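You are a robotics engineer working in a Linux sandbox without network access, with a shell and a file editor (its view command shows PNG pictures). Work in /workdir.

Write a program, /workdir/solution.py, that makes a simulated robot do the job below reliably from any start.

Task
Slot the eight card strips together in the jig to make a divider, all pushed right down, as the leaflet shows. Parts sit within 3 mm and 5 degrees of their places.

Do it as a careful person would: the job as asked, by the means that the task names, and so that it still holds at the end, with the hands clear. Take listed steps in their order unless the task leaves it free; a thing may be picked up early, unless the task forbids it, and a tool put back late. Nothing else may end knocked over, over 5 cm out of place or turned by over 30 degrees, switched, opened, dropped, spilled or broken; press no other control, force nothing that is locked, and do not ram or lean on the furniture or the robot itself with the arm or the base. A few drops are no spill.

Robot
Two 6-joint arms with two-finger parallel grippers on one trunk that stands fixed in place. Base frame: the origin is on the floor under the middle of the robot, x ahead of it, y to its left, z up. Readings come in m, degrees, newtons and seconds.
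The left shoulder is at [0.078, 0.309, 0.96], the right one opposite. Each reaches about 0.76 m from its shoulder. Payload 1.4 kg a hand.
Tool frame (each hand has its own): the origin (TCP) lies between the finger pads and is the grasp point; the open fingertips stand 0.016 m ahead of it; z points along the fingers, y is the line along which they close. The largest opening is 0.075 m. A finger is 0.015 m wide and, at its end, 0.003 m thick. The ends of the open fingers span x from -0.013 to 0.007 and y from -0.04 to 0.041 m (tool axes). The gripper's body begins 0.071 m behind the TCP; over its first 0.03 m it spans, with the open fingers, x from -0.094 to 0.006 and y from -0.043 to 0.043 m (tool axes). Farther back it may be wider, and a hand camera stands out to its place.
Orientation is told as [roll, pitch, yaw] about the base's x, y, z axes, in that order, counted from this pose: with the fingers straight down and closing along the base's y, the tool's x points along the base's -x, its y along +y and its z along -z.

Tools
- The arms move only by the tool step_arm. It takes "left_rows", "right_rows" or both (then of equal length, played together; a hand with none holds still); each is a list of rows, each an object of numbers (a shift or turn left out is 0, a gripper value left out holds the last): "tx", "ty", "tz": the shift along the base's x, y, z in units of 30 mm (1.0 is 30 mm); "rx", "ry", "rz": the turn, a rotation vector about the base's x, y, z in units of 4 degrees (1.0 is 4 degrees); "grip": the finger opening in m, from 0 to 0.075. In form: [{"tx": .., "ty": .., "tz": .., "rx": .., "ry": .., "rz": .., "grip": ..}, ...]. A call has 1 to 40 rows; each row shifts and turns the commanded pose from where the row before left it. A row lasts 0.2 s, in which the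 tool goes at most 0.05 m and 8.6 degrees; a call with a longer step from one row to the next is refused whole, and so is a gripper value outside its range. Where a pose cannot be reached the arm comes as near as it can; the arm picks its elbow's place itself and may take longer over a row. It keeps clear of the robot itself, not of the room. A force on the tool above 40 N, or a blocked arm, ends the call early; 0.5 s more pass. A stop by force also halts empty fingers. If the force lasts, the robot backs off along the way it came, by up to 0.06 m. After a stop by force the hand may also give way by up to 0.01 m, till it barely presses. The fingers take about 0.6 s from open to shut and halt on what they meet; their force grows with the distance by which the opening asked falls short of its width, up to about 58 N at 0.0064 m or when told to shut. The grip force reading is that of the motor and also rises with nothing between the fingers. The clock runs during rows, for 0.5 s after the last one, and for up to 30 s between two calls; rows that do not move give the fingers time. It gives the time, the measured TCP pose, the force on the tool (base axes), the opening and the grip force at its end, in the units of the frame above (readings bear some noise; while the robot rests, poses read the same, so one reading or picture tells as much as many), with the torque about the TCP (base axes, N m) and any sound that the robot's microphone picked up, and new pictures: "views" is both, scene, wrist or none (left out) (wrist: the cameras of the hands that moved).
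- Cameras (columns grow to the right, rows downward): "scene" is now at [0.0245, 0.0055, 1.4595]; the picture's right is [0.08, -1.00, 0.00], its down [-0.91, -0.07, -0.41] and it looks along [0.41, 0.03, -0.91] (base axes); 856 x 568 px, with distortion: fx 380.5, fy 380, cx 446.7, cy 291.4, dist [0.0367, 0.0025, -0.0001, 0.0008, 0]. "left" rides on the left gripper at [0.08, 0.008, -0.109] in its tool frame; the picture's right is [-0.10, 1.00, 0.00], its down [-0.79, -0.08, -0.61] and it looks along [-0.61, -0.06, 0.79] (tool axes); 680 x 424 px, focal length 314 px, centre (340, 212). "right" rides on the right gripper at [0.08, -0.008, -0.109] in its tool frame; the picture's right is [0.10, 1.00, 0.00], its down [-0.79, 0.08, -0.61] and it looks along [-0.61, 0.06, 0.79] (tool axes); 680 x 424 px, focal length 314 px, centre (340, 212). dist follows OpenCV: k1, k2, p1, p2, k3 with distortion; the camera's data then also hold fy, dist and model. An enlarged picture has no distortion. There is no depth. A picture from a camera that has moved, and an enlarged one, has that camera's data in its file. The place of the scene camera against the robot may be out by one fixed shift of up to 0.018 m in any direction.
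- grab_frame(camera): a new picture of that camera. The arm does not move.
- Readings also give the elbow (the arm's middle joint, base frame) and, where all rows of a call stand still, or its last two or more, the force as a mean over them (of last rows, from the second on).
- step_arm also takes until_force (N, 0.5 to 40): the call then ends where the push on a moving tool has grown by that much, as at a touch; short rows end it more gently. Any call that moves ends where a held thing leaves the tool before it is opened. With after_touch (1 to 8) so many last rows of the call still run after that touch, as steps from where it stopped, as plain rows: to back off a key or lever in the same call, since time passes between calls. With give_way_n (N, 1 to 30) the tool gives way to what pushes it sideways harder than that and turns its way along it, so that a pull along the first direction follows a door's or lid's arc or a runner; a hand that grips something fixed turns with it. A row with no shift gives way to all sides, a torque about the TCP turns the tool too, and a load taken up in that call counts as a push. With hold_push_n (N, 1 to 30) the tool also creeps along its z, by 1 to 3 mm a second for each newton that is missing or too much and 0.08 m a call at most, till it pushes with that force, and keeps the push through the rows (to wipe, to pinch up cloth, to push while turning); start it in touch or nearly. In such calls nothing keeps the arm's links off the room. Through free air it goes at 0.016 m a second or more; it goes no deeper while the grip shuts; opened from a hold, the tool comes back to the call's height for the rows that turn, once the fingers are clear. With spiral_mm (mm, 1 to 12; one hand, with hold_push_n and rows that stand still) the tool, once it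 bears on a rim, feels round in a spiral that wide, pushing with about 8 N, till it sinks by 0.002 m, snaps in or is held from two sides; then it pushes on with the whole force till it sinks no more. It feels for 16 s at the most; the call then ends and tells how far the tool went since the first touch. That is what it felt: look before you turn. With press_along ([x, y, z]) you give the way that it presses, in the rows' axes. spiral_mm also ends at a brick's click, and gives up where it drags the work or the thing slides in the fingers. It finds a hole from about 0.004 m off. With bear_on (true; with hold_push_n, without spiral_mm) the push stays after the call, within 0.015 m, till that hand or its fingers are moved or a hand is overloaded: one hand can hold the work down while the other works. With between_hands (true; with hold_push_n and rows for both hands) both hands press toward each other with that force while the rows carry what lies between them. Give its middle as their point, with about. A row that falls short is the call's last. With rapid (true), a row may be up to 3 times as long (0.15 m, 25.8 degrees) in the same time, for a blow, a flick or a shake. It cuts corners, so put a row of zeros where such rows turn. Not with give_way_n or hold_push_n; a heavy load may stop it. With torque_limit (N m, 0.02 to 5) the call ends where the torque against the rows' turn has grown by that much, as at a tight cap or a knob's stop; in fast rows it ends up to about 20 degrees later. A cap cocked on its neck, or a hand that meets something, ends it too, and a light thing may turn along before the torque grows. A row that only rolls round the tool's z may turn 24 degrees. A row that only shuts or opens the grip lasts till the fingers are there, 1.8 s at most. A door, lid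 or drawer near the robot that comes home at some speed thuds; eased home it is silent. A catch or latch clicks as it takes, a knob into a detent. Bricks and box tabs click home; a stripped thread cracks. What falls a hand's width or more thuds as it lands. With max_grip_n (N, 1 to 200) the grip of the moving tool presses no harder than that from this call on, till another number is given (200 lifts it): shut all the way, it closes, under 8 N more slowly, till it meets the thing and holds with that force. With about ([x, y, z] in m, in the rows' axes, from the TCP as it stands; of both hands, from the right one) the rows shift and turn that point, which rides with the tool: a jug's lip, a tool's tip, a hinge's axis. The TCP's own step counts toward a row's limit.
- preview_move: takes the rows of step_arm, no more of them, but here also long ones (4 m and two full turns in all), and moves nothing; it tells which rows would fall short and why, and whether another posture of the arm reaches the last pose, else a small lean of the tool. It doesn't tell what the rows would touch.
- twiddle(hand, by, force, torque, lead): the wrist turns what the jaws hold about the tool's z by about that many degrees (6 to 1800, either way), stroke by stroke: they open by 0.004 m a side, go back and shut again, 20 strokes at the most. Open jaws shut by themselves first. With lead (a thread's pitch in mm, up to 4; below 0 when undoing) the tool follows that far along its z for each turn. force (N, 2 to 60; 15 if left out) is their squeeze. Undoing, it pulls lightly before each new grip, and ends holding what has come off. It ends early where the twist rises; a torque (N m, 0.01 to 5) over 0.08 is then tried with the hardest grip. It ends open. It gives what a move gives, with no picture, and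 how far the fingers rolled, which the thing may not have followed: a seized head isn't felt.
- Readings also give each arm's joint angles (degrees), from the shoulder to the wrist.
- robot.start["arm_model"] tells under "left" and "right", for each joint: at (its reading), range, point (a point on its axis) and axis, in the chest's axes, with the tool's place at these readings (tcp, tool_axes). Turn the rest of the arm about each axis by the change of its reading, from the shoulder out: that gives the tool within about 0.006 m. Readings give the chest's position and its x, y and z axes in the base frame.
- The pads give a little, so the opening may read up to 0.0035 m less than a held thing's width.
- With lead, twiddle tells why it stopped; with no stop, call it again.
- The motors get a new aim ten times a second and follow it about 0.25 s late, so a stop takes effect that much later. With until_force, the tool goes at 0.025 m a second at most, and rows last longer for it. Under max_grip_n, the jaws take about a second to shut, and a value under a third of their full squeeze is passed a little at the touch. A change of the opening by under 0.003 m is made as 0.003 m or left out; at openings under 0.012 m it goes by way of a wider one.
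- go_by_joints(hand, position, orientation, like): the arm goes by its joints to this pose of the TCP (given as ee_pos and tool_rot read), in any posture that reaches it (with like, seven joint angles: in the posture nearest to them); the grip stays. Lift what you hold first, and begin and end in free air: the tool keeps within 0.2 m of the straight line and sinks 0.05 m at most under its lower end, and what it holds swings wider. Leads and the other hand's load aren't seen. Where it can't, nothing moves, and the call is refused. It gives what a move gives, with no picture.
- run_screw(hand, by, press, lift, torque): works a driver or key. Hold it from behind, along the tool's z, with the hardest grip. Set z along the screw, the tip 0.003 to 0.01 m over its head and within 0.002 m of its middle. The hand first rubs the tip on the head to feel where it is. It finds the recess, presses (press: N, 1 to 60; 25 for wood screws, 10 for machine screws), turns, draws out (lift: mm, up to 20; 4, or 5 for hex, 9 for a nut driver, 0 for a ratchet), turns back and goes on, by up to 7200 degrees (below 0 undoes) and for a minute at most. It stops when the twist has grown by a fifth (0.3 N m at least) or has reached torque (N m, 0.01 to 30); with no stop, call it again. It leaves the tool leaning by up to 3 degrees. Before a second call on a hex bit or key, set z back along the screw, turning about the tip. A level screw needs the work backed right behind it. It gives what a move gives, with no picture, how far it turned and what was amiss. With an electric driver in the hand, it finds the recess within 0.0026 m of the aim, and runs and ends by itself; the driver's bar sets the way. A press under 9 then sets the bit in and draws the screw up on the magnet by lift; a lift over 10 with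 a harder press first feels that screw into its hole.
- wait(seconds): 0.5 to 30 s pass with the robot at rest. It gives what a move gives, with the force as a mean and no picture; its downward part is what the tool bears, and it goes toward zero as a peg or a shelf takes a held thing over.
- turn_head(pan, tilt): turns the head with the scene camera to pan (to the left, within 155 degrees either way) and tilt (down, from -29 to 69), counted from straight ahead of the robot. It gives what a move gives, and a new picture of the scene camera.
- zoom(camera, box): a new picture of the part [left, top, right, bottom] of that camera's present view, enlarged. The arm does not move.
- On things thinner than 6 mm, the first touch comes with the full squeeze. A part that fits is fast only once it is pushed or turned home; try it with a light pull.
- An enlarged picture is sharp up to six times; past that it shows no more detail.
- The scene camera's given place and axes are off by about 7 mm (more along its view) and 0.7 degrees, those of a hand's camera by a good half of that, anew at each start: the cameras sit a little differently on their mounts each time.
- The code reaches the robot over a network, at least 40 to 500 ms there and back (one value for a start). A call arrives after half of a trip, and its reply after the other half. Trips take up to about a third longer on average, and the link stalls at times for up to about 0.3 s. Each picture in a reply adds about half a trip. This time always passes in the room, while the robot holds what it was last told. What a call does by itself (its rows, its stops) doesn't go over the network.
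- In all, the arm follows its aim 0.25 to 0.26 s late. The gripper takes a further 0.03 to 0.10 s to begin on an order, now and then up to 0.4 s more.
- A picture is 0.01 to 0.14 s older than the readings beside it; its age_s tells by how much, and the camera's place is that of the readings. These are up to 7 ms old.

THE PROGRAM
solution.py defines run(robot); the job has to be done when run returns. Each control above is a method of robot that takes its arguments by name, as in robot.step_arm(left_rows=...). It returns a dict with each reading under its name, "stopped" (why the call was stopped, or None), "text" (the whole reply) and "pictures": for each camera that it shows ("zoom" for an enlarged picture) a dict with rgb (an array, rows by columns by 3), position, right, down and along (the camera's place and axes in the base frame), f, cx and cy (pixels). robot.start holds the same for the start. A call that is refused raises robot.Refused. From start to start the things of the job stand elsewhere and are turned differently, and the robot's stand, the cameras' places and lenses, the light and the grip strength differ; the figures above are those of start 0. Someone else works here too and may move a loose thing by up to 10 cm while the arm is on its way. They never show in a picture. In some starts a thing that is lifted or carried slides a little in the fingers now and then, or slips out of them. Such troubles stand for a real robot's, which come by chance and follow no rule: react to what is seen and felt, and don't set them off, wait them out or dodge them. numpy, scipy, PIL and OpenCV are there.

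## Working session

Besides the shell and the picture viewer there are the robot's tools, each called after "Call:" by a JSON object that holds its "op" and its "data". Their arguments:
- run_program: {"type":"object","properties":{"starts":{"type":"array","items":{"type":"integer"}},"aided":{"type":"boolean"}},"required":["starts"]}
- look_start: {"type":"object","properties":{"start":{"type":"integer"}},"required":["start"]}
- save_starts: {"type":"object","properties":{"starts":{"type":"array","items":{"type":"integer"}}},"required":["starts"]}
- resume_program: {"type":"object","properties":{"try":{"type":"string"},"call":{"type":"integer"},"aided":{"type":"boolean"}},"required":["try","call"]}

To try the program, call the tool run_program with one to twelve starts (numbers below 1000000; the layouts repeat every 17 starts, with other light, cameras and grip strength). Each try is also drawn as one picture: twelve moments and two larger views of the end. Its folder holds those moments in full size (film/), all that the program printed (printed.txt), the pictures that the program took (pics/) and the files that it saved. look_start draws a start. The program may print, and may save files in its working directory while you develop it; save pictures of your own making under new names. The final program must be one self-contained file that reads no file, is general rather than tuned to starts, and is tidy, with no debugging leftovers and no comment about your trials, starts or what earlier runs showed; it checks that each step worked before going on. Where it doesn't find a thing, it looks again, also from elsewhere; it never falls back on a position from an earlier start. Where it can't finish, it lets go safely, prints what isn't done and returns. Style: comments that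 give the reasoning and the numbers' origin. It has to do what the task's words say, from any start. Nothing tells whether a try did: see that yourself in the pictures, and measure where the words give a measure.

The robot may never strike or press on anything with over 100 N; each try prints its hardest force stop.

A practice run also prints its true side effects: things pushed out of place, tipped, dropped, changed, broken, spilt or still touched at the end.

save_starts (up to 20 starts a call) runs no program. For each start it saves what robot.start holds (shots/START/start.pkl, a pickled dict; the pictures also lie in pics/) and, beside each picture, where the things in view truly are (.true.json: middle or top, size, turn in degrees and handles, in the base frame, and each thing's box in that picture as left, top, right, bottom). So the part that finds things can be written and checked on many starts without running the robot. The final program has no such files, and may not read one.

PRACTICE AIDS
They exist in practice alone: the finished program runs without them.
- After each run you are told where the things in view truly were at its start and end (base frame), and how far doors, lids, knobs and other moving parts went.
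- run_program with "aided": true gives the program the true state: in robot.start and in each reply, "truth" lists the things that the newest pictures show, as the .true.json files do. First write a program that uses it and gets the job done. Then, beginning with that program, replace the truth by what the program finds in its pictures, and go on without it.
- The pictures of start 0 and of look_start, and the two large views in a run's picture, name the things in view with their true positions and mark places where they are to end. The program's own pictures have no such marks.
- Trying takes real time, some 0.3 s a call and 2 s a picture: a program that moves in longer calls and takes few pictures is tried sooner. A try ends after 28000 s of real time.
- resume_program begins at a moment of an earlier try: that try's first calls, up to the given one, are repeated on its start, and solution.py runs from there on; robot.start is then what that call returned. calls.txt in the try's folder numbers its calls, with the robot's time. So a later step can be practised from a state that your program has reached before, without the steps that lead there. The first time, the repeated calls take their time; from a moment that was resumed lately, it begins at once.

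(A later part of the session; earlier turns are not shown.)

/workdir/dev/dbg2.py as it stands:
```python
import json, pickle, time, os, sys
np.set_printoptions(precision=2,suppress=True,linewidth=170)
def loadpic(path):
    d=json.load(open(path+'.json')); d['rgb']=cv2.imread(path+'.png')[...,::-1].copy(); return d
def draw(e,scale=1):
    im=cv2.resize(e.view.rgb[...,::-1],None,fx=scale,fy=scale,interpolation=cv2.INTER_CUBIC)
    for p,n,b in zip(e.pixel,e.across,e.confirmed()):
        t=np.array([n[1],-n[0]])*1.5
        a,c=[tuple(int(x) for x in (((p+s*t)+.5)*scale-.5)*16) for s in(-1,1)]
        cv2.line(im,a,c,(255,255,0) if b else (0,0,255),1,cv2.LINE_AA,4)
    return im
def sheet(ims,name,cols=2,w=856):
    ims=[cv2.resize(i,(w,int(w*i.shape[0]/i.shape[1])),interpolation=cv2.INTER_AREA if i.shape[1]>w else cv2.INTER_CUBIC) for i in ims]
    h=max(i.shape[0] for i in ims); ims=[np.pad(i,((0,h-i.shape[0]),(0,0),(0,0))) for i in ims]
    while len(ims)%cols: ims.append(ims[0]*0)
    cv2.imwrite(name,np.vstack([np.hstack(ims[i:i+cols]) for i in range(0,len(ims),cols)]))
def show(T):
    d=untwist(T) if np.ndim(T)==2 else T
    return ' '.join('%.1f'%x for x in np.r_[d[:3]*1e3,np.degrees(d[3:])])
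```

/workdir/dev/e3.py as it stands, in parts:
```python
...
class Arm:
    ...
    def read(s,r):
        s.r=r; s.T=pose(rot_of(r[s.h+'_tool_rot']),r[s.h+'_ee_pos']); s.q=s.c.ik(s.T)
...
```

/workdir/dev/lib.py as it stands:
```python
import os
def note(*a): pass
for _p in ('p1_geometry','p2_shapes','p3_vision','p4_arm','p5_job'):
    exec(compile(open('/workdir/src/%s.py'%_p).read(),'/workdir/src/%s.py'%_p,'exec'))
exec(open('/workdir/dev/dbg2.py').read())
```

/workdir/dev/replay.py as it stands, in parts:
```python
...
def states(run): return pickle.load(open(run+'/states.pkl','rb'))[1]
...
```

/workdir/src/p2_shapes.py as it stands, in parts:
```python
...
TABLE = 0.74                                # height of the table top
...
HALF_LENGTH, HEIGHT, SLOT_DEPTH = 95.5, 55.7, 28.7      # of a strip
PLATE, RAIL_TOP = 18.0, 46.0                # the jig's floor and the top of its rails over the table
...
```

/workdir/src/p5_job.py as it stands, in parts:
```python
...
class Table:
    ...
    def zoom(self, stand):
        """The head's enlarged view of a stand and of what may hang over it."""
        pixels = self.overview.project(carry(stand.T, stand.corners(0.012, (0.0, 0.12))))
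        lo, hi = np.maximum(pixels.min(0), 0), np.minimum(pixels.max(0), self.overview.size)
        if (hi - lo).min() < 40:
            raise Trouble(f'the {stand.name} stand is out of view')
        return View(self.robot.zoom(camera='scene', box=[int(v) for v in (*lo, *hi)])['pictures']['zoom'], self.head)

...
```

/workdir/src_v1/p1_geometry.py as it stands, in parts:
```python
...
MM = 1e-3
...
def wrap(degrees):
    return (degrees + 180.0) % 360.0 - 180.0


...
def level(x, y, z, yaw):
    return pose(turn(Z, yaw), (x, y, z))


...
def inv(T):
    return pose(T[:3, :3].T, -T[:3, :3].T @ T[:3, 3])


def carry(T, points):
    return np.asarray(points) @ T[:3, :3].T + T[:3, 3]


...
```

View /workdir/start0/pics/000_scene.png

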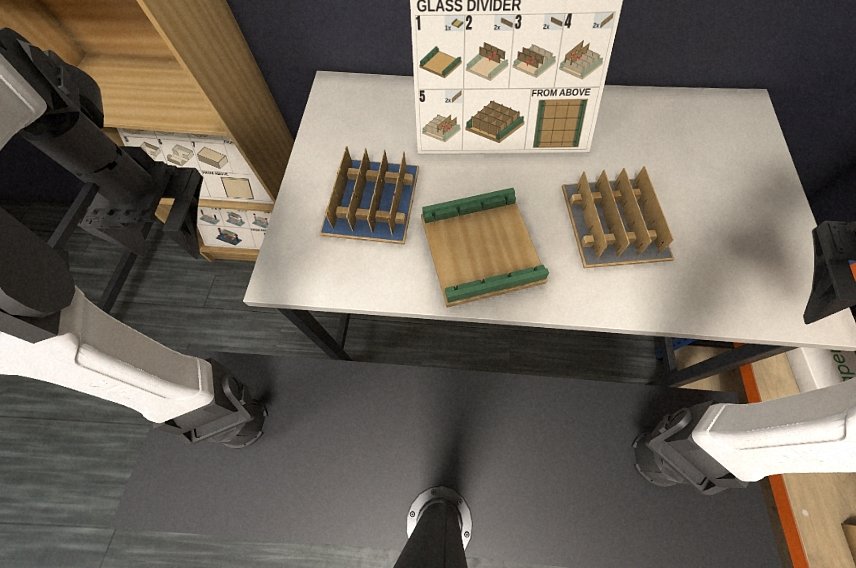

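```bash
cd /workdir; ls runs/013_start2; sed -n 1,140p runs/013_start2/log.txt | cut -c1-200
```

```text
calls.txt
film
film.png
fits
log.txt
pics
printed.txt
solution.py
states.pkl
[4 11] find jig [np.float64(0.69), np.float64(-0.01), np.float64(-0.05), np.float64(-0.07)] (np.float64(0.9032258064516129), 1023) 0.6822916666666666
[5 11] find blue [np.float64(0.54), np.float64(-0.02), np.float64(0.0), np.float64(-0.08)] (np.float64(0.8904109589041096), 730) 0.8957055214723927
[6 11] find grey [np.float64(0.36), np.float64(0.08), np.float64(-0.05), np.float64(-0.09)] (np.float64(0.7611026033690659), 653) 0.5531914893617021
[6 11] census jig ['0.02', '0.04', '0.03', '0.04', '0.11', '0.00', '0.00', '0.34']
[6 11] census blue ['0.75', '0.74', '0.75', '0.77']
[6 11] census grey ['0.53', '0.72', '0.74', '0.78']
[6 11] survey jig [373.4,-18.2] 91.2 0.90; blue [344.0,222.6] 5.1 0.83; grey [350.8,-334.3] 154.3 0.74;
[9 20] look 1 r jig 0.77(465)/0.88(871) o0.61 dtool -13.4 -5.9 -7.3 -3.7 4.0 3.0 | ds [0.0,-0.0] -0.0  T 
[12 26] look 2 r grey 0.59(602)/0.71(960) o0.70 dtool -4.4 5.1 -4.4 0.3 0.0 0.7 | ds [0.1,0.1] 0.0 
[16 38] look 3 l jig 0.86(465)/0.87(837) o0.62 dtool -19.9 18.9 -4.6 1.2 3.1 3.3 | ds [-0.0,0.0] 0.0  T 
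[19 43] look 4 l blue 0.74(622)/0.84(1171) o0.97 dtool 4.2 0.5 0.2 -0.9 0.0 -0.1 | ds [0.0,-0.1] -0.0 
[19 43] plan lower 0.5 3 0 lean 15 offset 0
[22 47] look 5 l blue 0.76(618)/0.84(1305) o0.91 dtool 1.6 -0.5 -0.8 -0.1 -0.4 0.1 | ds [-0.0,-0.0] 0.0 | loose 0.69(67)/0.74(132) 
[25 55]   settle 2 -1.2 0.3 -0.4 0.1 0.1 0.1
[27 55] look 6 l blue 0.79(607)/0.83(1253) o0.90 dtool 0.8 0.3 0.3 0.1 -0.2 -0.1 | ds [0.0,-0.0] -0.0 | loose 0.70(73)/0.72(99) 
[28 57] gripped 0.0012 [-0.9 -0.2  0.7] err [-0.69 -0.12  0.69  1.64 -1.29  2.74] [-9.8,11.2,-1.2]
[32 68]   slid? 190 191 -0.1 -0.0 0.0 -0.0 0.0 0.0
[32 68] look 7 l jig 0.81(280)/0.91(1006) o0.74 dtool -7.0 3.2 -4.1 0.8 0.6 0.3 | ds [0.0,0.0] -0.0 | held 0.74(61)/0.63(231) -0.2 -0.1 0.0 -0.1 0.2 -0.0  T (4 -78 76 y0 t1)
[36 80]   settle 4 -0.5 1.0 -5.0 0.5 0.5 0.0
[38 80]   slid? 104 106 0.1 0.0 0.0 0.0 -0.1 -0.0
[38 80] look 8 l jig 0.83(254)/0.90(923) o0.65 dtool 3.0 -1.6 2.6 -0.0 -0.3 -0.0 | ds [-0.0,-0.0] -0.0 | held 0.81(53)/0.29(207) 0.2 0.1 0.3 -0.0 -0.2 0.1  T (-0 -85 33 y0 t0)
[38 80]   miss [[-0.5,-2.6,32.7],[-0.5,-2.1,33.5]]
[41 88]   settle 3 0.1 -0.1 1.9 -0.2 -0.1 -0.1
[43 88]   slid? 113 111 0.1 -0.0 0.0 0.0 -0.1 -0.0
[43 88] look 9 l jig 0.81(257)/0.89(922) o0.65 dtool -0.3 -0.6 0.2 0.0 0.0 -0.0 | ds [-0.0,0.0] 0.0 | held 0.79(53)/0.33(214) 0.3 -0.1 -0.2 -0.0 -0.2 -0.0  T (-1 -82 37 y0 t1)
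[43 88]   miss [[-1.3,0.3,37.5],[-1.3,-0.0,36.3]]
[47 98]   settle 4 -3.0 3.1 -9.7 0.8 1.0 -0.0
[48 103]   down 13 [[-0.1,0.9,9.5],[-0.1,0.7,10.0]] [ 3.2 -2.8  0.3]
[49 106]   down -4 [[0.8,0.2,0.2],[0.8,0.7,-0.4]] [-3.1  2.2 -0.1]
[51 106]   slid? 119 115 0.2 -0.1 0.0 -0.0 -0.1 -0.0
[51 106] look 10 l jig 0.90(224)/0.89(904) o0.63 dtool 0.7 -0.1 0.8 -0.0 -0.0 -0.2 | ds [-0.0,-0.0] 0.0 | held 0.76(54)/0.42(185) 0.3 -0.2 -0.5 -0.1 -0.1 -0.1  T 
[51 106]   miss [[0.4,0.1,0.8],[0.4,-0.2,-0.3]]
[56 112] look 11 l jig 0.90(308)/0.81(1117) o0.64 dtool -1.2 -0.5 0.0 0.2 -0.2 0.1 | ds [0.0,0.0] -0.0 | loose 0.85(52)/0.50(213)  T 
[56 112]   miss [[0.1,-0.4,0.2],[0.1,-0.3,0.6]]
[56 112] plan lower 0.1 2 0 lean 0 offset 0
[59 120] look 12 l blue 0.76(584)/0.86(1145) o0.91 dtool 0.3 0.1 -0.2 -0.1 -0.2 0.1 | ds [0.1,-0.1] -0.1 | loose 0.75(81)/0.96(117) 
[61 125]   settle 1 -0.4 0.1 1.3 0.5 -0.1 -0.1
[63 125] look 13 l blue 0.75(630)/0.85(1044) o0.88 dtool 0.8 0.6 0.2 0.0 -0.1 0.1 | ds [0.0,-0.0] -0.0 | loose 0.72(76)/0.93(101) 
[64 127] gripped 0.0012 [0.7 0.2 0.3] err [-0.41  0.36  0.33  1.71 -1.08  3.22] [-10.7,13.6,-0.4]
[68 137]   slid? 66 59 -1.9 -0.4 -2.0 -0.4 2.3 -0.1
[68 137] look 14 l jig 0.82(309)/0.87(838) o0.61 dtool 0.2 0.4 -0.4 -0.2 -0.4 0.3 | ds [-0.0,-0.0] -0.0 | held 0.75(52)/0.23(117) -0.3 -0.0 -0.1 -0.1 0.1 0.1  T (3 -27 83 y0 t1)
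[72 149]   settle 4 -3.0 2.8 -5.4 0.5 0.5 -0.0
[74 149]   slid? 105 105 -3.0 -0.0 -0.0 -0.1 0.1 0.0
[74 149] look 15 l jig 0.79(303)/0.84(764) o0.60 dtool -0.1 -0.1 -0.5 0.2 0.2 -0.1 | ds [-0.0,-0.0] -0.0 | held 0.72(57)/0.47(136) -0.1 -0.1 0.2 -0.1 0.1 -0.1  T (3 -24 29 y0 t1)
[74 149]   miss [[3.5,4.2,28.1],[3.5,3.4,30.9]]
[78 160]   settle 4 -0.9 0.6 -0.9 0.0 0.1 0.0
[80 160]   slid? 120 120 0.0 -0.1 0.1 -0.0 -0.1 -0.1
[80 160] look 16 l jig 0.79(310)/0.84(770) o0.62 dtool -0.2 -0.7 0.3 -0.1 -0.0 -0.1 | ds [0.0,0.0] 0.0 | held 0.72(53)/0.51(160) 0.1 -0.1 0.1 -0.1 -0.1 -0.1  T (-0 -26 34 y0 t0)
[80 160]   miss [[-0.3,1.6,34.8],[-0.3,1.2,34.3]]
[82 166]   settle 2 0.5 1.0 2.3 -0.1 -0.0 -0.0
[83 170]   down 13 [[0.8,0.4,15.0],[0.8,0.3,14.8]] [ 0.7 -0.8  0.2]
[84 173]   down -4 [[-1.2,1.0,0.9],[-1.2,0.5,0.4]] [ 0.2 -1.1  0.9]
[86 173]   slid? 100 98 -3.0 0.0 -0.0 -0.0 0.1 0.0
[86 173] look 17 l jig 0.69(231)/0.85(737) o0.54 dtool 1.2 0.8 -0.2 -0.0 0.3 0.1 | ds [-0.1,0.0] 0.0 | held 0.75(51)/0.48(128) -0.1 0.1 0.2 0.0 -0.1 0.0  T 
[86 173]   miss [[-0.3,-0.2,1.1],[-0.4,-0.3,0.3]]
[91 180] look 18 l jig 0.83(343)/0.77(990) o0.55 dtool -0.4 -0.1 0.3 -0.1 -0.3 0.0 | ds [-0.0,0.0] 0.0 | loose 0.82(57)/0.53(196)  T 
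[91 180]   miss [[-0.3,0.3,0.8],[-0.3,0.2,1.0]]
[91 180] plan lower 0.1 1 0 lean 0 offset 0
[94 187] look 19 l blue 0.81(570)/0.84(999) o0.84 dtool 0.4 0.7 -0.4 0.0 -0.3 0.1 | ds [0.0,-0.1] -0.0 | loose 0.74(81)/0.86(117) 
[98 197]   settle 3 0.7 -0.9 1.5 0.2 -0.0 0.0
[100 197] look 20 l blue 0.80(539)/0.86(959) o0.88 dtool 0.5 -0.4 0.4 -0.1 -0.1 -0.1 | ds [0.0,0.0] 0.0 | loose 0.74(81)/0.90(104) 
[101 200]   settle 1 -0.2 -0.5 0.4 0.2 -0.0 0.1
[103 200] look 21 l blue 0.80(531)/0.86(956) o0.88 dtool 0.2 -0.2 0.2 0.0 0.1 -0.1 | ds [0.0,0.0] 0.0 | loose 0.76(75)/0.89(104) 
[104 202] gripped 0.0012 [-0.8  2.1  0. ] err [-0.33  0.39  0.28  1.72 -0.94  3.12] [-10.7,13.5,-0.4]
[108 212]   slid? 101 101 -0.2 -0.1 -0.2 -0.1 0.2 0.0
[108 212] look 22 l jig 0.76(366)/0.80(721) o0.57 dtool -0.2 -0.2 -1.1 -0.1 -0.2 0.1 | ds [0.0,-0.0] -0.0 | held 0.73(52)/0.38(167) -0.3 -0.2 0.4 -0.2 0.2 -0.0  T (2 26 76 y0 t0)
[111 221]   settle 3 1.0 0.5 -0.4 -0.1 0.0 0.1
[113 221]   slid? 117 114 0.0 -0.0 0.0 -0.0 -0.0 -0.0
[113 221] look 23 l jig 0.74(375)/0.78(636) o0.56 dtool -0.2 0.1 0.3 0.2 0.1 -0.2 | ds [-0.0,-0.0] -0.0 | held 0.68(53)/0.56(144) 0.0 -0.1 -0.0 -0.0 0.0 -0.0  T (0 27 34 y0 t0)
[113 221]   miss [[0.5,-0.4,34.7],[0.5,-0.9,35.0]]
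[114 226]   down 13 [[0.2,0.5,16.2],[0.2,0.7,15.1]] [-0.2  2.  -0.2]
[115 229]   down -4 [[-0.3,1.1,1.0],[-0.3,1.0,0.9]] [-0.1 -1.4  2.5]
[117 229]   slid? 118 117 -0.0 0.0 -0.0 0.0 0.0 0.0
[117 229] look 24 l jig 0.82(321)/0.79(580) o0.54 dtool 0.5 0.9 0.3 -0.0 0.1 0.1 | ds [-0.0,0.0] 0.0 | held 0.71(51)/0.66(124) -0.0 0.1 0.0 0.1 -0.0 0.1  T 
[117 229]   miss [[0.6,0.3,1.4],[0.6,0.6,1.2]]
[122 236] look 25 l jig 0.78(419)/0.73(860) o0.54 dtool -0.8 -1.1 -0.5 -0.0 -0.2 -0.1 | ds [-0.0,-0.0] 0.0 | loose 0.86(57)/0.61(200)  T 
[122 236]   miss [[0.8,0.2,1.0],[0.8,0.4,1.1]]
[122 236] plan lower 0.1 0 0 lean 0 offset 0
[125 242] look 26 l blue 0.80(587)/0.89(869) o0.85 dtool 0.0 -0.1 -0.1 0.1 -0.0 0.1 | ds [0.0,-0.2] -0.0 | loose 0.73(84)/0.93(116) 
[128 250]   settle 2 0.5 -1.2 1.7 0.3 -0.2 -0.1
[130 250] look 27 l blue 0.74(580)/0.88(805) o0.69 dtool 0.9 1.2 0.4 -0.0 -0.1 0.1 | ds [0.0,-0.0] -0.0 | loose 0.76(75)/0.94(105) 
[131 252] gripped 0.0012 [-0.5  0.7 -0.1] err [-0.14  0.36  0.69  1.41 -0.73  3.53] [-8.9,15.0,0.7]
[135 261]   slid? 121 122 0.0 -0.0 -0.1 -0.0 0.0 -0.0
[135 261] look 28 l jig 0.82(462)/0.74(493) o0.54 dtool 0.2 0.3 -1.1 0.0 -0.0 0.1 | ds [0.0,-0.0] -0.0 | held 0.76(50)/0.54(154) 0.4 -0.1 -0.4 -0.2 -0.1 0.0  T (-2 80 73 y0 t1)
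[139 273]   settle 4 0.1 0.5 0.4 0.1 0.1 -0.0
[141 273]   slid? 127 127 -0.0 0.0 -0.0 0.0 0.0 -0.0
[141 273] look 29 l jig 0.74(466)/0.72(404) o0.53 dtool -0.5 -0.3 -0.3 0.1 0.0 -0.1 | ds [-0.0,0.0] 0.0 | held 0.73(51)/0.68(133) -0.0 0.0 -0.1 0.1 0.0 -0.1  T (0 83 34 y0 t0)
[141 273]   miss [[0.3,0.9,34.8],[0.3,0.1,35.3]]
[142 278]   down 13 [[-1.2,-0.4,16.0],[-1.2,-0.5,15.5]] [ 1.  -2.1  0.3]
[143 281]   down -4 [[-0.9,-0.6,0.9],[-0.9,-0.4,0.5]] [-0.4  0.   2.4]
[145 281]   slid? 117 116 0.1 -0.0 0.1 -0.0 -0.1 -0.0
[145 281] look 30 l jig 0.82(393)/0.73(358) o0.53 dtool -0.2 0.2 0.6 0.1 0.0 -0.1 | ds [-0.1,-0.1] -0.0 | held 0.78(49)/0.67(118) 0.1 0.0 0.1 -0.0 -0.1 0.0  T 
[145 281]   miss [[-0.6,-0.6,1.6],[-0.6,-0.3,1.2]]
[150 288] look 31 l jig 0.79(527)/0.67(564) o0.53 dtool -0.3 0.4 -0.9 -0.1 -0.1 0.0 | ds [0.0,0.1] 0.0 | loose 0.87(55)/0.59(148)  T 
[150 288]   miss [[2.2,-0.4,1.6],[2.2,-0.4,0.8]]
[150 288] plan upper 0.1 3 1 lean 0 offset 0
[154 299] look 32 r grey 0.61(738)/0.75(1095) o0.61 dtool -0.0 -1.1 0.8 0.4 -0.2 -0.2 | ds [-0.0,0.0] -0.0 | loose 0.66(76)/0.73(102) 
[156 304]   settle 1 -0.5 -0.0 -0.6 0.0 0.0 -0.0
[158 304] look 33 r grey 0.57(686)/0.74(1055) o0.61 dtool 1.7 -0.9 -0.0 -0.1 0.2 0.1 | ds [-0.0,0.0] -0.0 | loose 0.57(82)/0.74(87) 
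[159 307] gripped 0.0012 [-0.4 -0.3  0.5] err [ 0.68  0.37  1.5   3.25 -1.02 -2.36] [5.6,4.9,1.7]
[163 317]   slid? 93 95 -0.2 0.0 -1.0 -0.0 0.6 0.0
[163 317] look 34 r jig 0.79(639)/0.58(1150) o0.56 dtool 0.6 -9.1 1.1 -0.1 0.1 -0.1 | ds [0.1,0.0] 0.0 | held 0.87(76)/0.43(63) 0.3 -0.1 0.1 0.1 0.2 -0.1  T (78 -7 74 y-90 t179)
[167 329]   settle 4 8.7 8.0 5.4 1.8 -1.8 0.1
[169 329]   slid? 102 101 0.6 0.0 -1.2 -0.1 -0.1 -0.0
[169 329] look 35 r jig 0.56(562)/0.47(1176) o0.67 dtool -2.0 0.4 0.8 0.1 -0.1 0.2 | ds [0.2,-0.0] -0.0 | held 0.99(76)/0.45(60) 0.2 -0.0 0.0 -0.0 0.1 0.0  T (-0 -81 0 y0 t3)(-0 -26 0 y0 t3)(92 -9 66 
[169 329]   miss [[-8.4,-10.6,70.9],[-8.5,-9.5,65.0]]
[173 340]   settle 4 -3.5 -2.8 -6.2 -1.1 0.8 -0.1
[175 340]   slid? 101 110 -2.1 0.1 -1.8 0.0 1.4 0.1
[175 340] look 36 r jig 0.68(690)/0.41(1065) o0.60 dtool 1.5 -0.5 -2.2 -0.5 0.8 -0.0 | ds [-0.1,0.0] 0.0 | held 0.79(75)/0.55(77) -0.3 0.1 -0.2 0.0 -0.3 0.0  T (-0 -81 0 y0 t3)(-0 -26 0 y0 t3)(0 28 0 
[175 340]   miss [[3.6,4.9,52.2],[3.5,4.6,56.6]]
[179 351]   settle 4 1.0 1.5 3.8 0.2 -0.3 0.0
[181 351]   slid? 114 108 0.8 0.1 -2.0 -0.0 -0.2 -0.0
[181 351] look 37 r jig 0.60(646)/0.39(1202) o0.62 dtool 0.4 -0.2 1.0 -0.1 -0.2 0.1 | ds [0.1,-0.0] -0.0 | held 0.87(76)/0.53(90) -0.4 -0.0 -0.3 -0.1 -0.4 0.0  T (-0 -81 0 y0 t3)(-0 -26 0 y0 t3)(0 28 
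[181 351]   miss [[-1.5,-1.7,68.5],[-1.6,-1.2,65.4]]
[185 362]   settle 4 -0.5 -1.8 -4.5 -0.4 0.3 0.2
[186 366]   down 41 [[0.5,0.9,40.9],[0.5,1.2,41.1]] [3.1 2.9 0.5]
[187 371]   down 12 [[3.0,2.2,7.4],[3.0,2.7,9.4]] [-0.2  0.  -1. ]
[188 374]   down -4 [[2.2,3.0,0.3],[2.2,3.2,1.6]] [-1.6 -1.4  0.7]
[190 374]   slid? 89 90 0.7 -0.0 -0.1 -0.0 1.1 0.1
[190 374] look 38 r jig 0.76(522)/0.48(976) o0.60 dtool 1.1 3.7 1.2 0.3 -0.9 -0.2 | ds [0.1,-0.1] -0.1 | held 0.75(75)/0.44(75) 0.3 -0.1 0.1 -0.1 0.2 -0.0  T (84 -1 2 y-90 t179)
[190 374]   miss [[0.2,-0.5,2.9],[0.2,-0.8,1.8]]
[191 377]   down -14 [[-0.1,-0.1,2.0],[-0.1,-0.4,0.2]] [1.  1.7 3.2]
[193 377]   slid? 78 74 -0.0 -0.0 -0.1 -0.0 1.0 0.1
[193 377] look 39 r jig 0.75(518)/0.55(963) o0.64 dtool -0.2 0.2 1.2 0.2 0.0 0.2 | ds [0.1,0.0] -0.0 | held 0.76(75)/0.38(56) 0.4 -0.0 0.1 0.0 0.2 -0.1  T 
[193 377]   miss [[-0.0,-0.6,2.9],[-0.0,-0.5,1.9]]
[194 380]   down -28 [[-0.1,-0.6,1.4],[-0.1,-0.4,-1.0]] [-1.3  0.   6.8]
[196 380]   slid? 78 77 0.1 -0.0 0.2 -0.0 0.9 0.1
[196 380] look 40 r jig 0.74(513)/0.61(969) o0.68 dtool -0.1 0.3 2.0 0.1 0.3 0.1 | ds [0.2,0.1] 0.1 | held 0.76(75)/0.38(55) 0.0 -0.0 0.0 -0.0 -0.1 -0.1  T 
[196 380]   miss [[0.3,-0.6,3.0],[0.2,-0.8,1.1]]
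[201 398]   settle 4 -0.7 0.3 -1.7 -0.3 0.2 0.0
[203 398]   slid? 104 104 -1.5 0.0 0.0 0.0 1.1 0.1
[203 398] look 41 r jig 0.74(654)/0.53(1073) o0.54 dtool -0.7 -2.8 -3.7 -0.2 0.4 -0.3 | ds [-0.7,-0.0] -0.0 | held 0.85(75)/0.49(81) 0.1 0.0 0.1 0.1 0.2 0.1  T (80 1 56 y-90 t179)
[203 398]   miss [[1.1,3.0,56.2],[1.1,2.6,58.5]]
[207 409]   settle 4 -1.3 -0.6 -0.3 0.0 0.2 0.1
[209 409]   slid? 107 109 -0.3 -0.0 1.9 0.1 -0.2 0.0
[209 409] look 42 r jig 0.75(641)/0.51(1124) o0.52 dtool 1.1 1.3 0.7 0.0 -0.1 -0.0 | ds [0.0,0.0] -0.0 | held 0.86(76)/0.50(84) 0.1 0.3 0.2 0.3 0.1 0.0  T (84 -0 62 y-90 t180)
[209 409]   miss [[0.2,-1.1,62.9],[0.2,-0.7,63.5]]
[210 414]   down 41 [[-0.2,0.8,34.2],[-0.3,0.4,36.2]] [1.1 2.5 0.1]
[211 419]   down 12 [[0.5,0.7,11.8],[0.5,0.6,13.1]] [ 0.  -0.2 -0.9]
[212 421]   down -4 [[1.0,1.1,1.1],[1.0,0.8,1.7]] [-1.9 -1.5 -0.5]
```

```bash
cd /workdir; cat dev/t_mock.py; cat dev/stats.py; cat dev/layouts.json | head -c 1500
```

```text
exec(open('dev/lib.py').read())
L=json.load(open('dev/layouts.json'))
class Mock:
    def __init__(s,k):
        s.start=pickle.load(open(f'shots/{k}/start.pkl','rb')); s.state={x:y for x,y in s.start.items() if x!='pictures'}; s.t=0; s.low=[]; s.job=None; s.minm=99
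    def step_arm(s,**k):
        (key,rows),=k.items(); n=key[:-5]; st=s.state; arm=s.job.arms[n=='right']
        T=pose(Rotation.from_euler('xyz',st[n+'_tool_rot'],degrees=True).as_matrix()@DOWN,st[n+'_ee_pos'])
        assert len(rows)<=40
        for r in rows:
            d=np.array([r.get(x,0) for x in('tx','ty','tz','rx','ry','rz')])*np.r_[[.03]*3,[np.radians(4)]*3]
            assert np.linalg.norm(d[:3])<=.05 and np.linalg.norm(d[3:])<=np.radians(8.6)
            T=moved(T,d); s.t+=.2
            q=arm.chain.ik(T); s.minm=min(s.minm,np.nan_to_num(np.minimum(q-arm.chain.lo+[0,0,20,0,0,0],arm.chain.hi-q).min(),nan=-99))
            if 'grip' in r: st[n+'_grip_width']=r['grip'] or (0.0011 if s.width<.01 else .022)
        st[n+'_ee_pos']=T[:3,3]; st[n+'_tool_rot']=Rotation.from_matrix(T[:3,:3]@DOWN.T).as_euler('xyz',degrees=True); s.t+=.8
        return dict(st,stopped=None)
tally=lambda *a:(1,1)
def survey(self):
    if self.stands: return
    self.front=[.28,.22,.18,.225,.225,.25,.245,.32,.285,.235,.3,.225,.305,.175,.305,.23,.315][k]+.01
    for n,(x,y,a,_) in LAY.items():
        st=self.stands[n]=Stand(n,level(x,y,TABLE,a))
        if n!='jig':
            for t in st.seats: t.fill()
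def look(self,arm,stand,loose=(),far=False): arm.record_sighting(); self.robot.t+=.7; self.robot.looks+=1
Table.survey=survey; Table.look=look
_g=Job.grasp
def g(self,arm,stand,handle,grip,width): self.table.robot.width=width; _g(self,arm,stand,handle,grip,width)
Job.grasp=g
def note(w,*a):
    if w=='plan': OUT.append('%s%d%s(%.1f)'%(a[0][0],a[5],'+'*a[7],a[1]))
    if w=='reach' and a[3].any(): OUT.append('MOVE[%.1f>%.1f %.0f %.0f %.0f]'%(a[1],a[2],*a[3]*[1e3,1e3,1]))
    if w=='TROUBLE': OUT.append('TROUBLE')
rng=np.random.default_rng(int(sys.argv[2]) if len(sys.argv)>2 else 0)
for k in range(17):
    LAY={n:list(v) for n,v in L[str(k)].items()}; OUT=[]
    for n in LAY:
        LAY[n][0]+=rng.normal()*float(sys.argv[1]); LAY[n][1]+=rng.normal()*float(sys.argv[1])
    m=Mock(k); m.looks=0; m.job=Job(m); t=time.process_time(); m.job.run()
    print(k,' '.join(OUT),'| t%.0f looks %d minmargin %.1f cpu %.1f'%(m.t,m.looks,m.minm,time.process_time()-t))
import sys,re,numpy as np,glob
np.set_printoptions(precision=2,suppress=True,linewidth=170)
S=[];D={};looks=[];slid=[]
for f in sys.argv[1:]:
    for l in open(f+'/log.txt'):
        m=re.search(r'settle (\d) (.*)',l)
        if m: S.append([int(m[1])]+[float(x) for x in m[2].split()])
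        m=re.search(r'down (-?\d+) (\[\[.*?\]\])',l)
        if m: D.setdefault(int(m[1]),[]).append(eval(m[2]))
        m=re.search(r'look \d+ \w (\w+) ([\d.]+)\((\d+)\)/([\d.]+)\((\d+)\) o([\d.]+) dtool (.*?) \|',l)
        if m: looks.append([m[1]=='jig']+[float(m[i]) for i in range(2,7)]+[float(x) for x in m[7].split()])
        m=re.search(r'(slid\?|SLID) (\d+) (\d+) (.*)',l)
        if m: slid.append([m[1]=='SLID',int(m[2]),int(m[3])]+[float(x) for x in m[4].split()])
S=np.array(S); print('settle iterations',np.bincount(S[:,0].astype(int)),'final xy pct',np.percentile(np.hypot(S[:,1],S[:,2]),[50,90,100]))
for k,v in sorted(D.items()):
    v=np.array(v); print('down',k,len(v),'z max pct',np.percentile(v[:,:,2].max(1),[0,50,90,100]),'along',np.percentile(abs(v[:,:,0]).max(1),[50,90,100]),'across',np.percentile(abs(v[:,:,1]).max(1),[50,90,100]))
L=np.array(looks)
for j in(0,1):
    x=L[L[:,0]==j]; print('jig' if j else 'rack',len(x),'hand',np.percentile(x[:,1],[0,5,50]),'head',np.percentile(x[:,3],[0,5,50]),'outline',np.percentile(x[:,5],[0,5,50]),'dtool',np.percentile(np.linalg.norm(x[:,6:9],axis=1),[50,90,100]))
s=np.array(slid); print('slid',int(s[:,0].sum()),'of',len(s),'ratio',np.percentile(s[:,2]/(s[:,1]+1),[50,90,100]))
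{"0": {"jig": [0.455, -0.036, 19.0, 0.83], "blue": [0.571, 0.222, -2.0, 0.84], "grey": [0.551, -0.33, 9.0, 0.74]}, "1": {"jig": [0.443, -0.035, 86.0, 9.0], "blue": [0.388, 0.249, 4.0, 9.0], "grey": [0.474, -0.307, -23.0, 9.0]}, "2": {"jig": [0.393, -0.027, 91.0, 9.0], "blue": [0.365, 0.214, 5.0, 9.0], "grey": [0.369, -0.343, -26.0, 9.0]}, "3": {"jig": [0.445, -0.014, 98.0, 0.83], "blue": [0.515, 0.274, 2.0, 0.91], "grey": [0.477, -0.258, 4.0, 0.76]}, "4": {"jig": [0.498, 0.002, 75.0, 9.0], "blue": [0.487, 0.299, 31.0, 9.0], "grey": [0.462, -0.264, -1.0, 9.0]}, "5": {"jig": [0.369, -0.027, -88.0, 9.0], "blue": [0.482, 0.253, -11.0, 9.0], "grey": [0.497, -0.322, 9.0, 9.0]}, "6": {"jig": [0.4, -0.067, -20.0, 9.0], "blue": [0.38, 0.212, -3.0, 9.0], "grey": [0.408, -0.338, -8.0, 9.0]}, "7": {"jig": [0.509, 0.102, 78.0, 9.0], "blue": [0.523, 0.355, 2.0, 9.0], "grey": [0.567, -0.176, 14.0, 9.0]}, "8": {"jig": [0.475, 0.025, 38.0, 9.0], "blue": [0.562, 0.31, -4.0, 9.0], "grey": [0.519, -0.287, 21.0, 9.0]}, "9": {"jig": [0.499, 0.008, -96.0, 9.0], "blue": [0.395, 0.292, 8.0, 9.0], "grey": [0.472, -0.24, -4.0, 9.0]}, "10": {"jig": [0.496, 0.108, 171.0, 9.0], "blue": [0.504, 0.36, 9.0, 9.0], "grey": [0.448, -0.205, -14.0, 9.0]}, "11": {"jig": [0.454, 0.055, -173.0, 9.0], "blue": [0.449, 0.352, -32.0, 9.0], "grey": [0.434, -0.211, 16.0, 9.0]}, "12": {"jig": [0.521, -0.052, 150.0, 9.0], "blue": [0.546, 0.21, 0.0, 9.0], "grey": [0.544, -0.373, -2.0, 9.0]}, "13": {"jig": [0.343, 0.043, 126.
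```

View /workdir/runs/013_start2/fits/015.jpg

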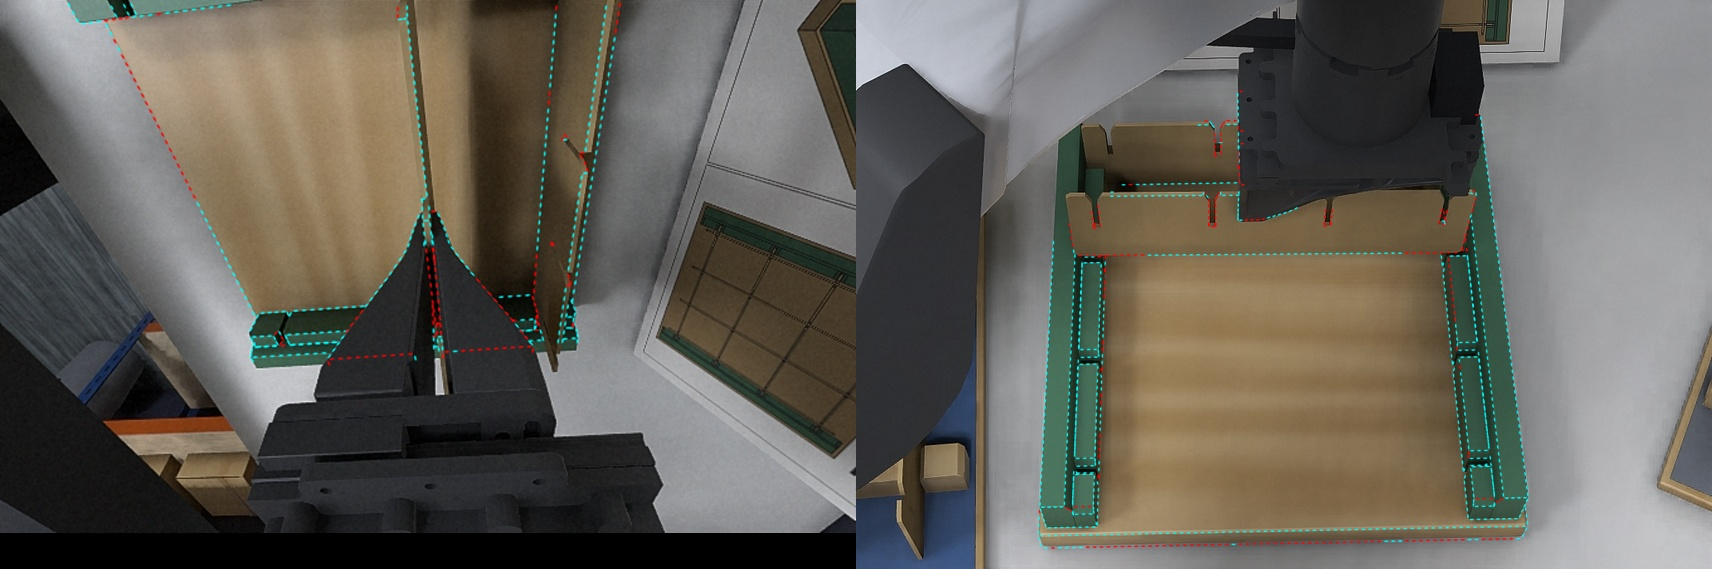

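View /workdir/runs/013_start2/fits/037.jpg

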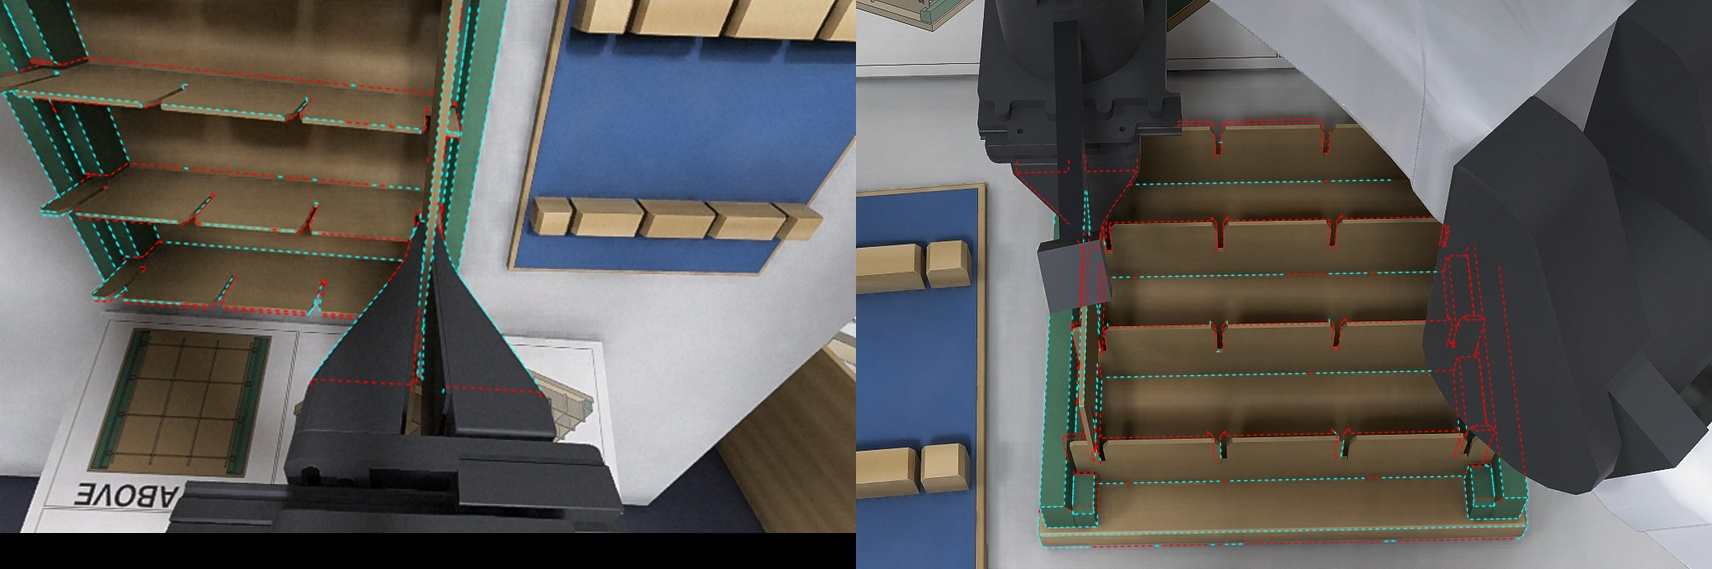

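```bash
cd /workdir; cat > dev/t_tilt.py <<'E'
exec(open('dev/replay.py').read())
for run in sys.argv[1:]:
    last=None
    for st in states(run):
        t=st['truth'] or []; jig=[x for x in t if x['name']=='divider jig']
        if not jig or st['stand']!='jig': continue
        J=level(*jig[0]['centre'][:2],TABLE+PLATE*MM+HEIGHT*MM/2,jig[0]['yaw'])
        out=[]
        for x in t:
            if x['name']=='divider strip':
                p=carry(inv(J),x['centre'])*1e3
                if abs(p[:2]).max()<125 and abs(p[2])<4: out.append('%.1f'%abs(wrap(2*x['tilt'])/2))
        if out!=last: print(run[-7:],st['n'],' '.join(out))
        last=out
E
python dev/t_tilt.py runs/013_start8 runs/013_start4 | head -80; python - <<'E'
import pickle
s=pickle.load(open('/workdir/runs/013_start8/states.pkl','rb'))[1]
for x in s[20]['truth']: print(x)
E
```

```text
_start8 1 
_start8 14 0.0
_start8 21 0.0 1.0
_start8 22 0.0 0.0
_start8 27 0.0 0.0 0.0
_start8 35 0.0 0.0 0.0 0.0
_start8 38 0.0 0.0 0.0
_start8 39 0.0 0.0 0.0 0.0
_start8 40 1.0 0.0 0.0 0.0
_start8 42 0.0 0.0 0.0
_start8 43 0.0 0.0 0.0 0.0
_start8 45 1.0 0.0 0.0 0.0
_start8 46 0.0 0.0 0.0
_start8 47 0.0 0.0 0.0 0.0
_start8 59 0.0 0.0 0.0 0.0 1.0
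_start8 60 0.0 0.0 0.0 0.0 0.0
_start8 65 0.0 0.0 0.0 0.0 0.0 0.0
_start8 71 1.0 1.0 0.0 1.0 0.0 0.0 1.0
_start8 72 0.0 0.0 0.0 0.0 0.0 0.0 1.0
_start8 73 0.0 0.0 0.0 0.0 0.0 0.0 0.0
_start8 79 0.0 0.0 0.0 0.0 0.0 0.0 0.0 0.0
_start8 83 2.0 1.0 0.0 0.0 1.0 1.0 1.0 1.0
_start4 1 
{'name': 'divider jig', 'centre': [0.405, -0.001, 0.763], 'size': [0.228, 0.216, 0.046], 'yaw': -8.0, 'tilt': 0, 'foot_top_z': [0.74, 0.786]}
{'name': 'divider strip', 'centre': [0.567, 0.376, 0.777], 'size': [0.191, 0.002, 0.056], 'yaw': -4.0, 'tilt': 0, 'foot_top_z': [0.749, 0.805]}
{'name': 'divider strip', 'centre': [0.564, 0.332, 0.777], 'size': [0.191, 0.002, 0.056], 'yaw': -4.0, 'tilt': 0, 'foot_top_z': [0.749, 0.805]}
{'name': 'divider strip', 'centre': [0.394, -0.083, 0.786], 'size': [0.191, 0.002, 0.056], 'yaw': -8.0, 'tilt': 0, 'foot_top_z': [0.758, 0.814]}
{'name': 'divider strip', 'centre': [0.401, -0.029, 0.787], 'size': [0.191, 0.002, 0.056], 'yaw': -8.0, 'tilt': 1, 'foot_top_z': [0.759, 0.816]}
{'name': 'divider strip', 'centre': [0.495, -0.225, 0.777], 'size': [0.191, 0.002, 0.056], 'yaw': 21.0, 'tilt': 180, 'foot_top_z': [0.749, 0.805]}
{'name': 'divider strip', 'centre': [0.511, -0.266, 0.777], 'size': [0.191, 0.002, 0.056], 'yaw': 21.0, 'tilt': 180, 'foot_top_z': [0.749, 0.805]}
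{'name': 'divider strip', 'centre': [0.527, -0.307, 0.777], 'size': [0.191, 0.002, 0.056], 'yaw': 21.0, 'tilt': 180, 'foot_top_z': [0.749, 0.805]}
{'name': 'divider strip', 'centre': [0.543, -0.348, 0.777], 'size': [0.191, 0.002, 0.056], 'yaw': 21.0, 'tilt': 180, 'foot_top_z': [0.749, 0.805]}
{'name': 'grey strip rack', 'centre': [0.519, -0.287, 0.754], 'size': [0.19, 0.22, 0.029], 'yaw': -69.0, 'tilt': 0, 'foot_top_z': [0.74, 0.769]}
{'name': 'blue strip rack', 'centre': [0.562, 0.31, 0.754], 'size': [0.19, 0.22, 0.029], 'yaw': -94.0, 'tilt': 0, 'foot_top_z': [0.74, 0.769]}
{'name': 'divider leaflet', 'centre': [0.816, 0.094, 0.873], 'size': [0.42, 0.193, 0.265], 'yaw': -90.0, 'tilt': 0, 'foot_top_z': [0.74, 1.005]}
```

```bash
cd /workdir; grep -h "LOST\|TROUBLE\|find" runs/013_start4/log.txt runs/013_start12/log.txt | sed 's/np.float64//g' | cut -c1-170 | head -40
```

```text
[4 10] find jig [(0.82), (0.11), (-0.05), (-0.08)] ((0.8521939953810623), 866) 0.6331360946745562
[5 10] find blue [(0.26), (0.01), (-0.05), (-0.07)] ((0.8025936599423631), 694) 0.6
[6 10] find grey [(0.37), (0.07), (-0.06), (-0.09)] ((0.8582434514637904), 649) 0.9192546583850931
[39 85] LOST 8 0.72(855) o0.34
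[39 85] TROUBLE the jig stand is not where it was
[44 95] find jig [(0.76), (0.73), (-0.02), (-0.08), (-0.1)] ((0.7211634904714143), 997) 0.25396825396825395
[45 95] find jig [(0.76), (0.73), (-0.02), (-0.08), (-0.1)] ((0.7211634904714143), 997) 0.25396825396825395
[46 95] find jig [(0.76), (0.73), (-0.02), (-0.08), (-0.1)] ((0.12374581939799331), 897) 0.0673076923076923
[46 95] TROUBLE the jig stand was not found
[48 95] find jig [(0.77), (0.74), (-0.03), (-0.08), (-0.1)] ((0.720160481444333), 997) 0.23809523809523808
[49 95] find jig [(0.77), (0.74), (-0.03), (-0.08), (-0.1)] ((0.7181544633901705), 997) 0.2222222222222222
[50 95] find jig [(0.77), (0.74), (-0.03), (-0.08), (-0.1)] ((0.11383928571428571), 896) 0.05555555555555555
[50 95] TROUBLE the jig stand was not found
[52 95] find jig [(0.77), (0.74), (-0.02), (-0.08), (-0.1)] ((0.7211634904714143), 997) 0.2698412698412698
[53 95] find jig [(0.77), (0.74), (-0.02), (-0.08), (-0.1)] ((0.7251755265797393), 997) 0.25396825396825395
[54 95] find jig [(0.77), (0.74), (-0.02), (-0.08), (-0.1)] ((0.12597547380156077), 897) 0.0673076923076923
[54 95] TROUBLE the jig stand was not found
[56 95] find jig [(0.77), (0.74), (-0.03), (-0.08), (-0.1)] ((0.720160481444333), 997) 0.2698412698412698
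[57 95] find jig [(0.77), (0.74), (-0.03), (-0.08), (-0.1)] ((0.7221664994984955), 997) 0.2698412698412698
[58 95] find jig [(0.77), (0.74), (-0.03), (-0.08), (-0.1)] ((0.11830357142857142), 896) 0.08333333333333333
[58 95] TROUBLE the jig stand was not found
[60 95] find jig [(0.76), (0.73), (-0.02), (-0.08), (-0.1)] ((0.7181544633901705), 997) 0.23809523809523808
[61 95] find jig [(0.76), (0.73), (-0.02), (-0.08), (-0.1)] ((0.720160481444333), 997) 0.23809523809523808
[62 95] find jig [(0.76), (0.73), (-0.02), (-0.08), (-0.1)] ((0.12486064659977704), 897) 0.0673076923076923
[62 95] TROUBLE the jig stand was not found
[3 7] find jig [(0.46), (0.09), (-0.05), (-0.07)] ((0.7516005121638925), 781) 0.3055555555555556
[4 7] find jig [(0.46), (0.09), (-0.05), (-0.07)] ((0.16904761904761906), 840) 0.3310810810810811
[5 7] find jig [(0.46), (0.09), (-0.05), (-0.07)] ((0.2879177377892031), 778) 0.007352941176470588
[5 7] TROUBLE the jig stand was not found
[7 7] find jig [(0.4), (0.09), (-0.05), (-0.08)] ((0.46143790849673205), 765) 0.42592592592592593
[8 7] find jig [(0.4), (0.09), (-0.05), (-0.08)] ((0.14819277108433734), 830) 0.31333333333333335
[9 7] find jig [(0.4), (0.09), (-0.05), (-0.08)] ((0.20512820512820512), 780) 0.014814814814814815
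[9 7] TROUBLE the jig stand was not found
[11 7] find jig [(0.4), (0.1), (-0.05), (-0.08)] ((0.45751633986928103), 765) 0.4351851851851852
[12 7] find jig [(0.4), (0.1), (-0.05), (-0.08)] ((0.14578313253012049), 830) 0.30666666666666664
[13 7] find jig [(0.4), (0.1), (-0.05), (-0.08)] ((0.21025641025641026), 780) 0.014814814814814815
[13 7] TROUBLE the jig stand was not found
[15 7] find jig [(0.41), (0.1), (-0.05), (-0.07)] ((0.4562091503267974), 765) 0.42592592592592593
[16 7] find jig [(0.41), (0.1), (-0.05), (-0.07)] ((0.14457831325301204), 830) 0.29333333333333333
[17 7] find jig [(0.41), (0.1), (-0.05), (-0.07)] ((0.21025641025641026), 780) 0.014814814814814815
```

```bash
cd /workdir; ls runs/013_start12/pics runs/013_start4/fits | head -60; python - <<'E'
exec(open('dev/lib.py').read())
import glob
f=sorted(glob.glob('runs/013_start12/pics/*zoom.png'))
ims=[cv2.imread(f[0]),cv2.imread(f[3]),cv2.imread('runs/013_start4/fits/lost008.jpg'),cv2.imread(sorted(glob.glob('runs/013_start4/pics/*zoom.png'))[-3])]
sheet(ims,'view/a.png',2,856)
E
```

```text
runs/013_start12/pics:
000_left.json
000_left.png
000_right.json
000_right.png
000_scene.json
000_scene.png
003_scene.json
003_scene.png
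004_zoom.json
004_zoom.png
005_zoom.json
005_zoom.png
006_zoom.json
006_zoom.png
007_scene.json
007_scene.png
008_zoom.json
008_zoom.png
009_zoom.json
009_zoom.png
010_zoom.json
010_zoom.png
011_scene.json
011_scene.png
012_zoom.json
012_zoom.png
013_zoom.json
013_zoom.png
014_zoom.json
014_zoom.png
015_scene.json
015_scene.png
016_zoom.json
016_zoom.png
017_zoom.json
017_zoom.png
018_zoom.json
018_zoom.png
019_scene.json
019_scene.png
020_zoom.json
020_zoom.png
021_zoom.json
021_zoom.png
022_zoom.json
022_zoom.png
023_scene.json
023_scene.png
024_zoom.json
024_zoom.png
025_zoom.json
025_zoom.png
026_zoom.json
026_zoom.png

runs/013_start4/fits:
001.jpg
002.jpg
003.jpg
```

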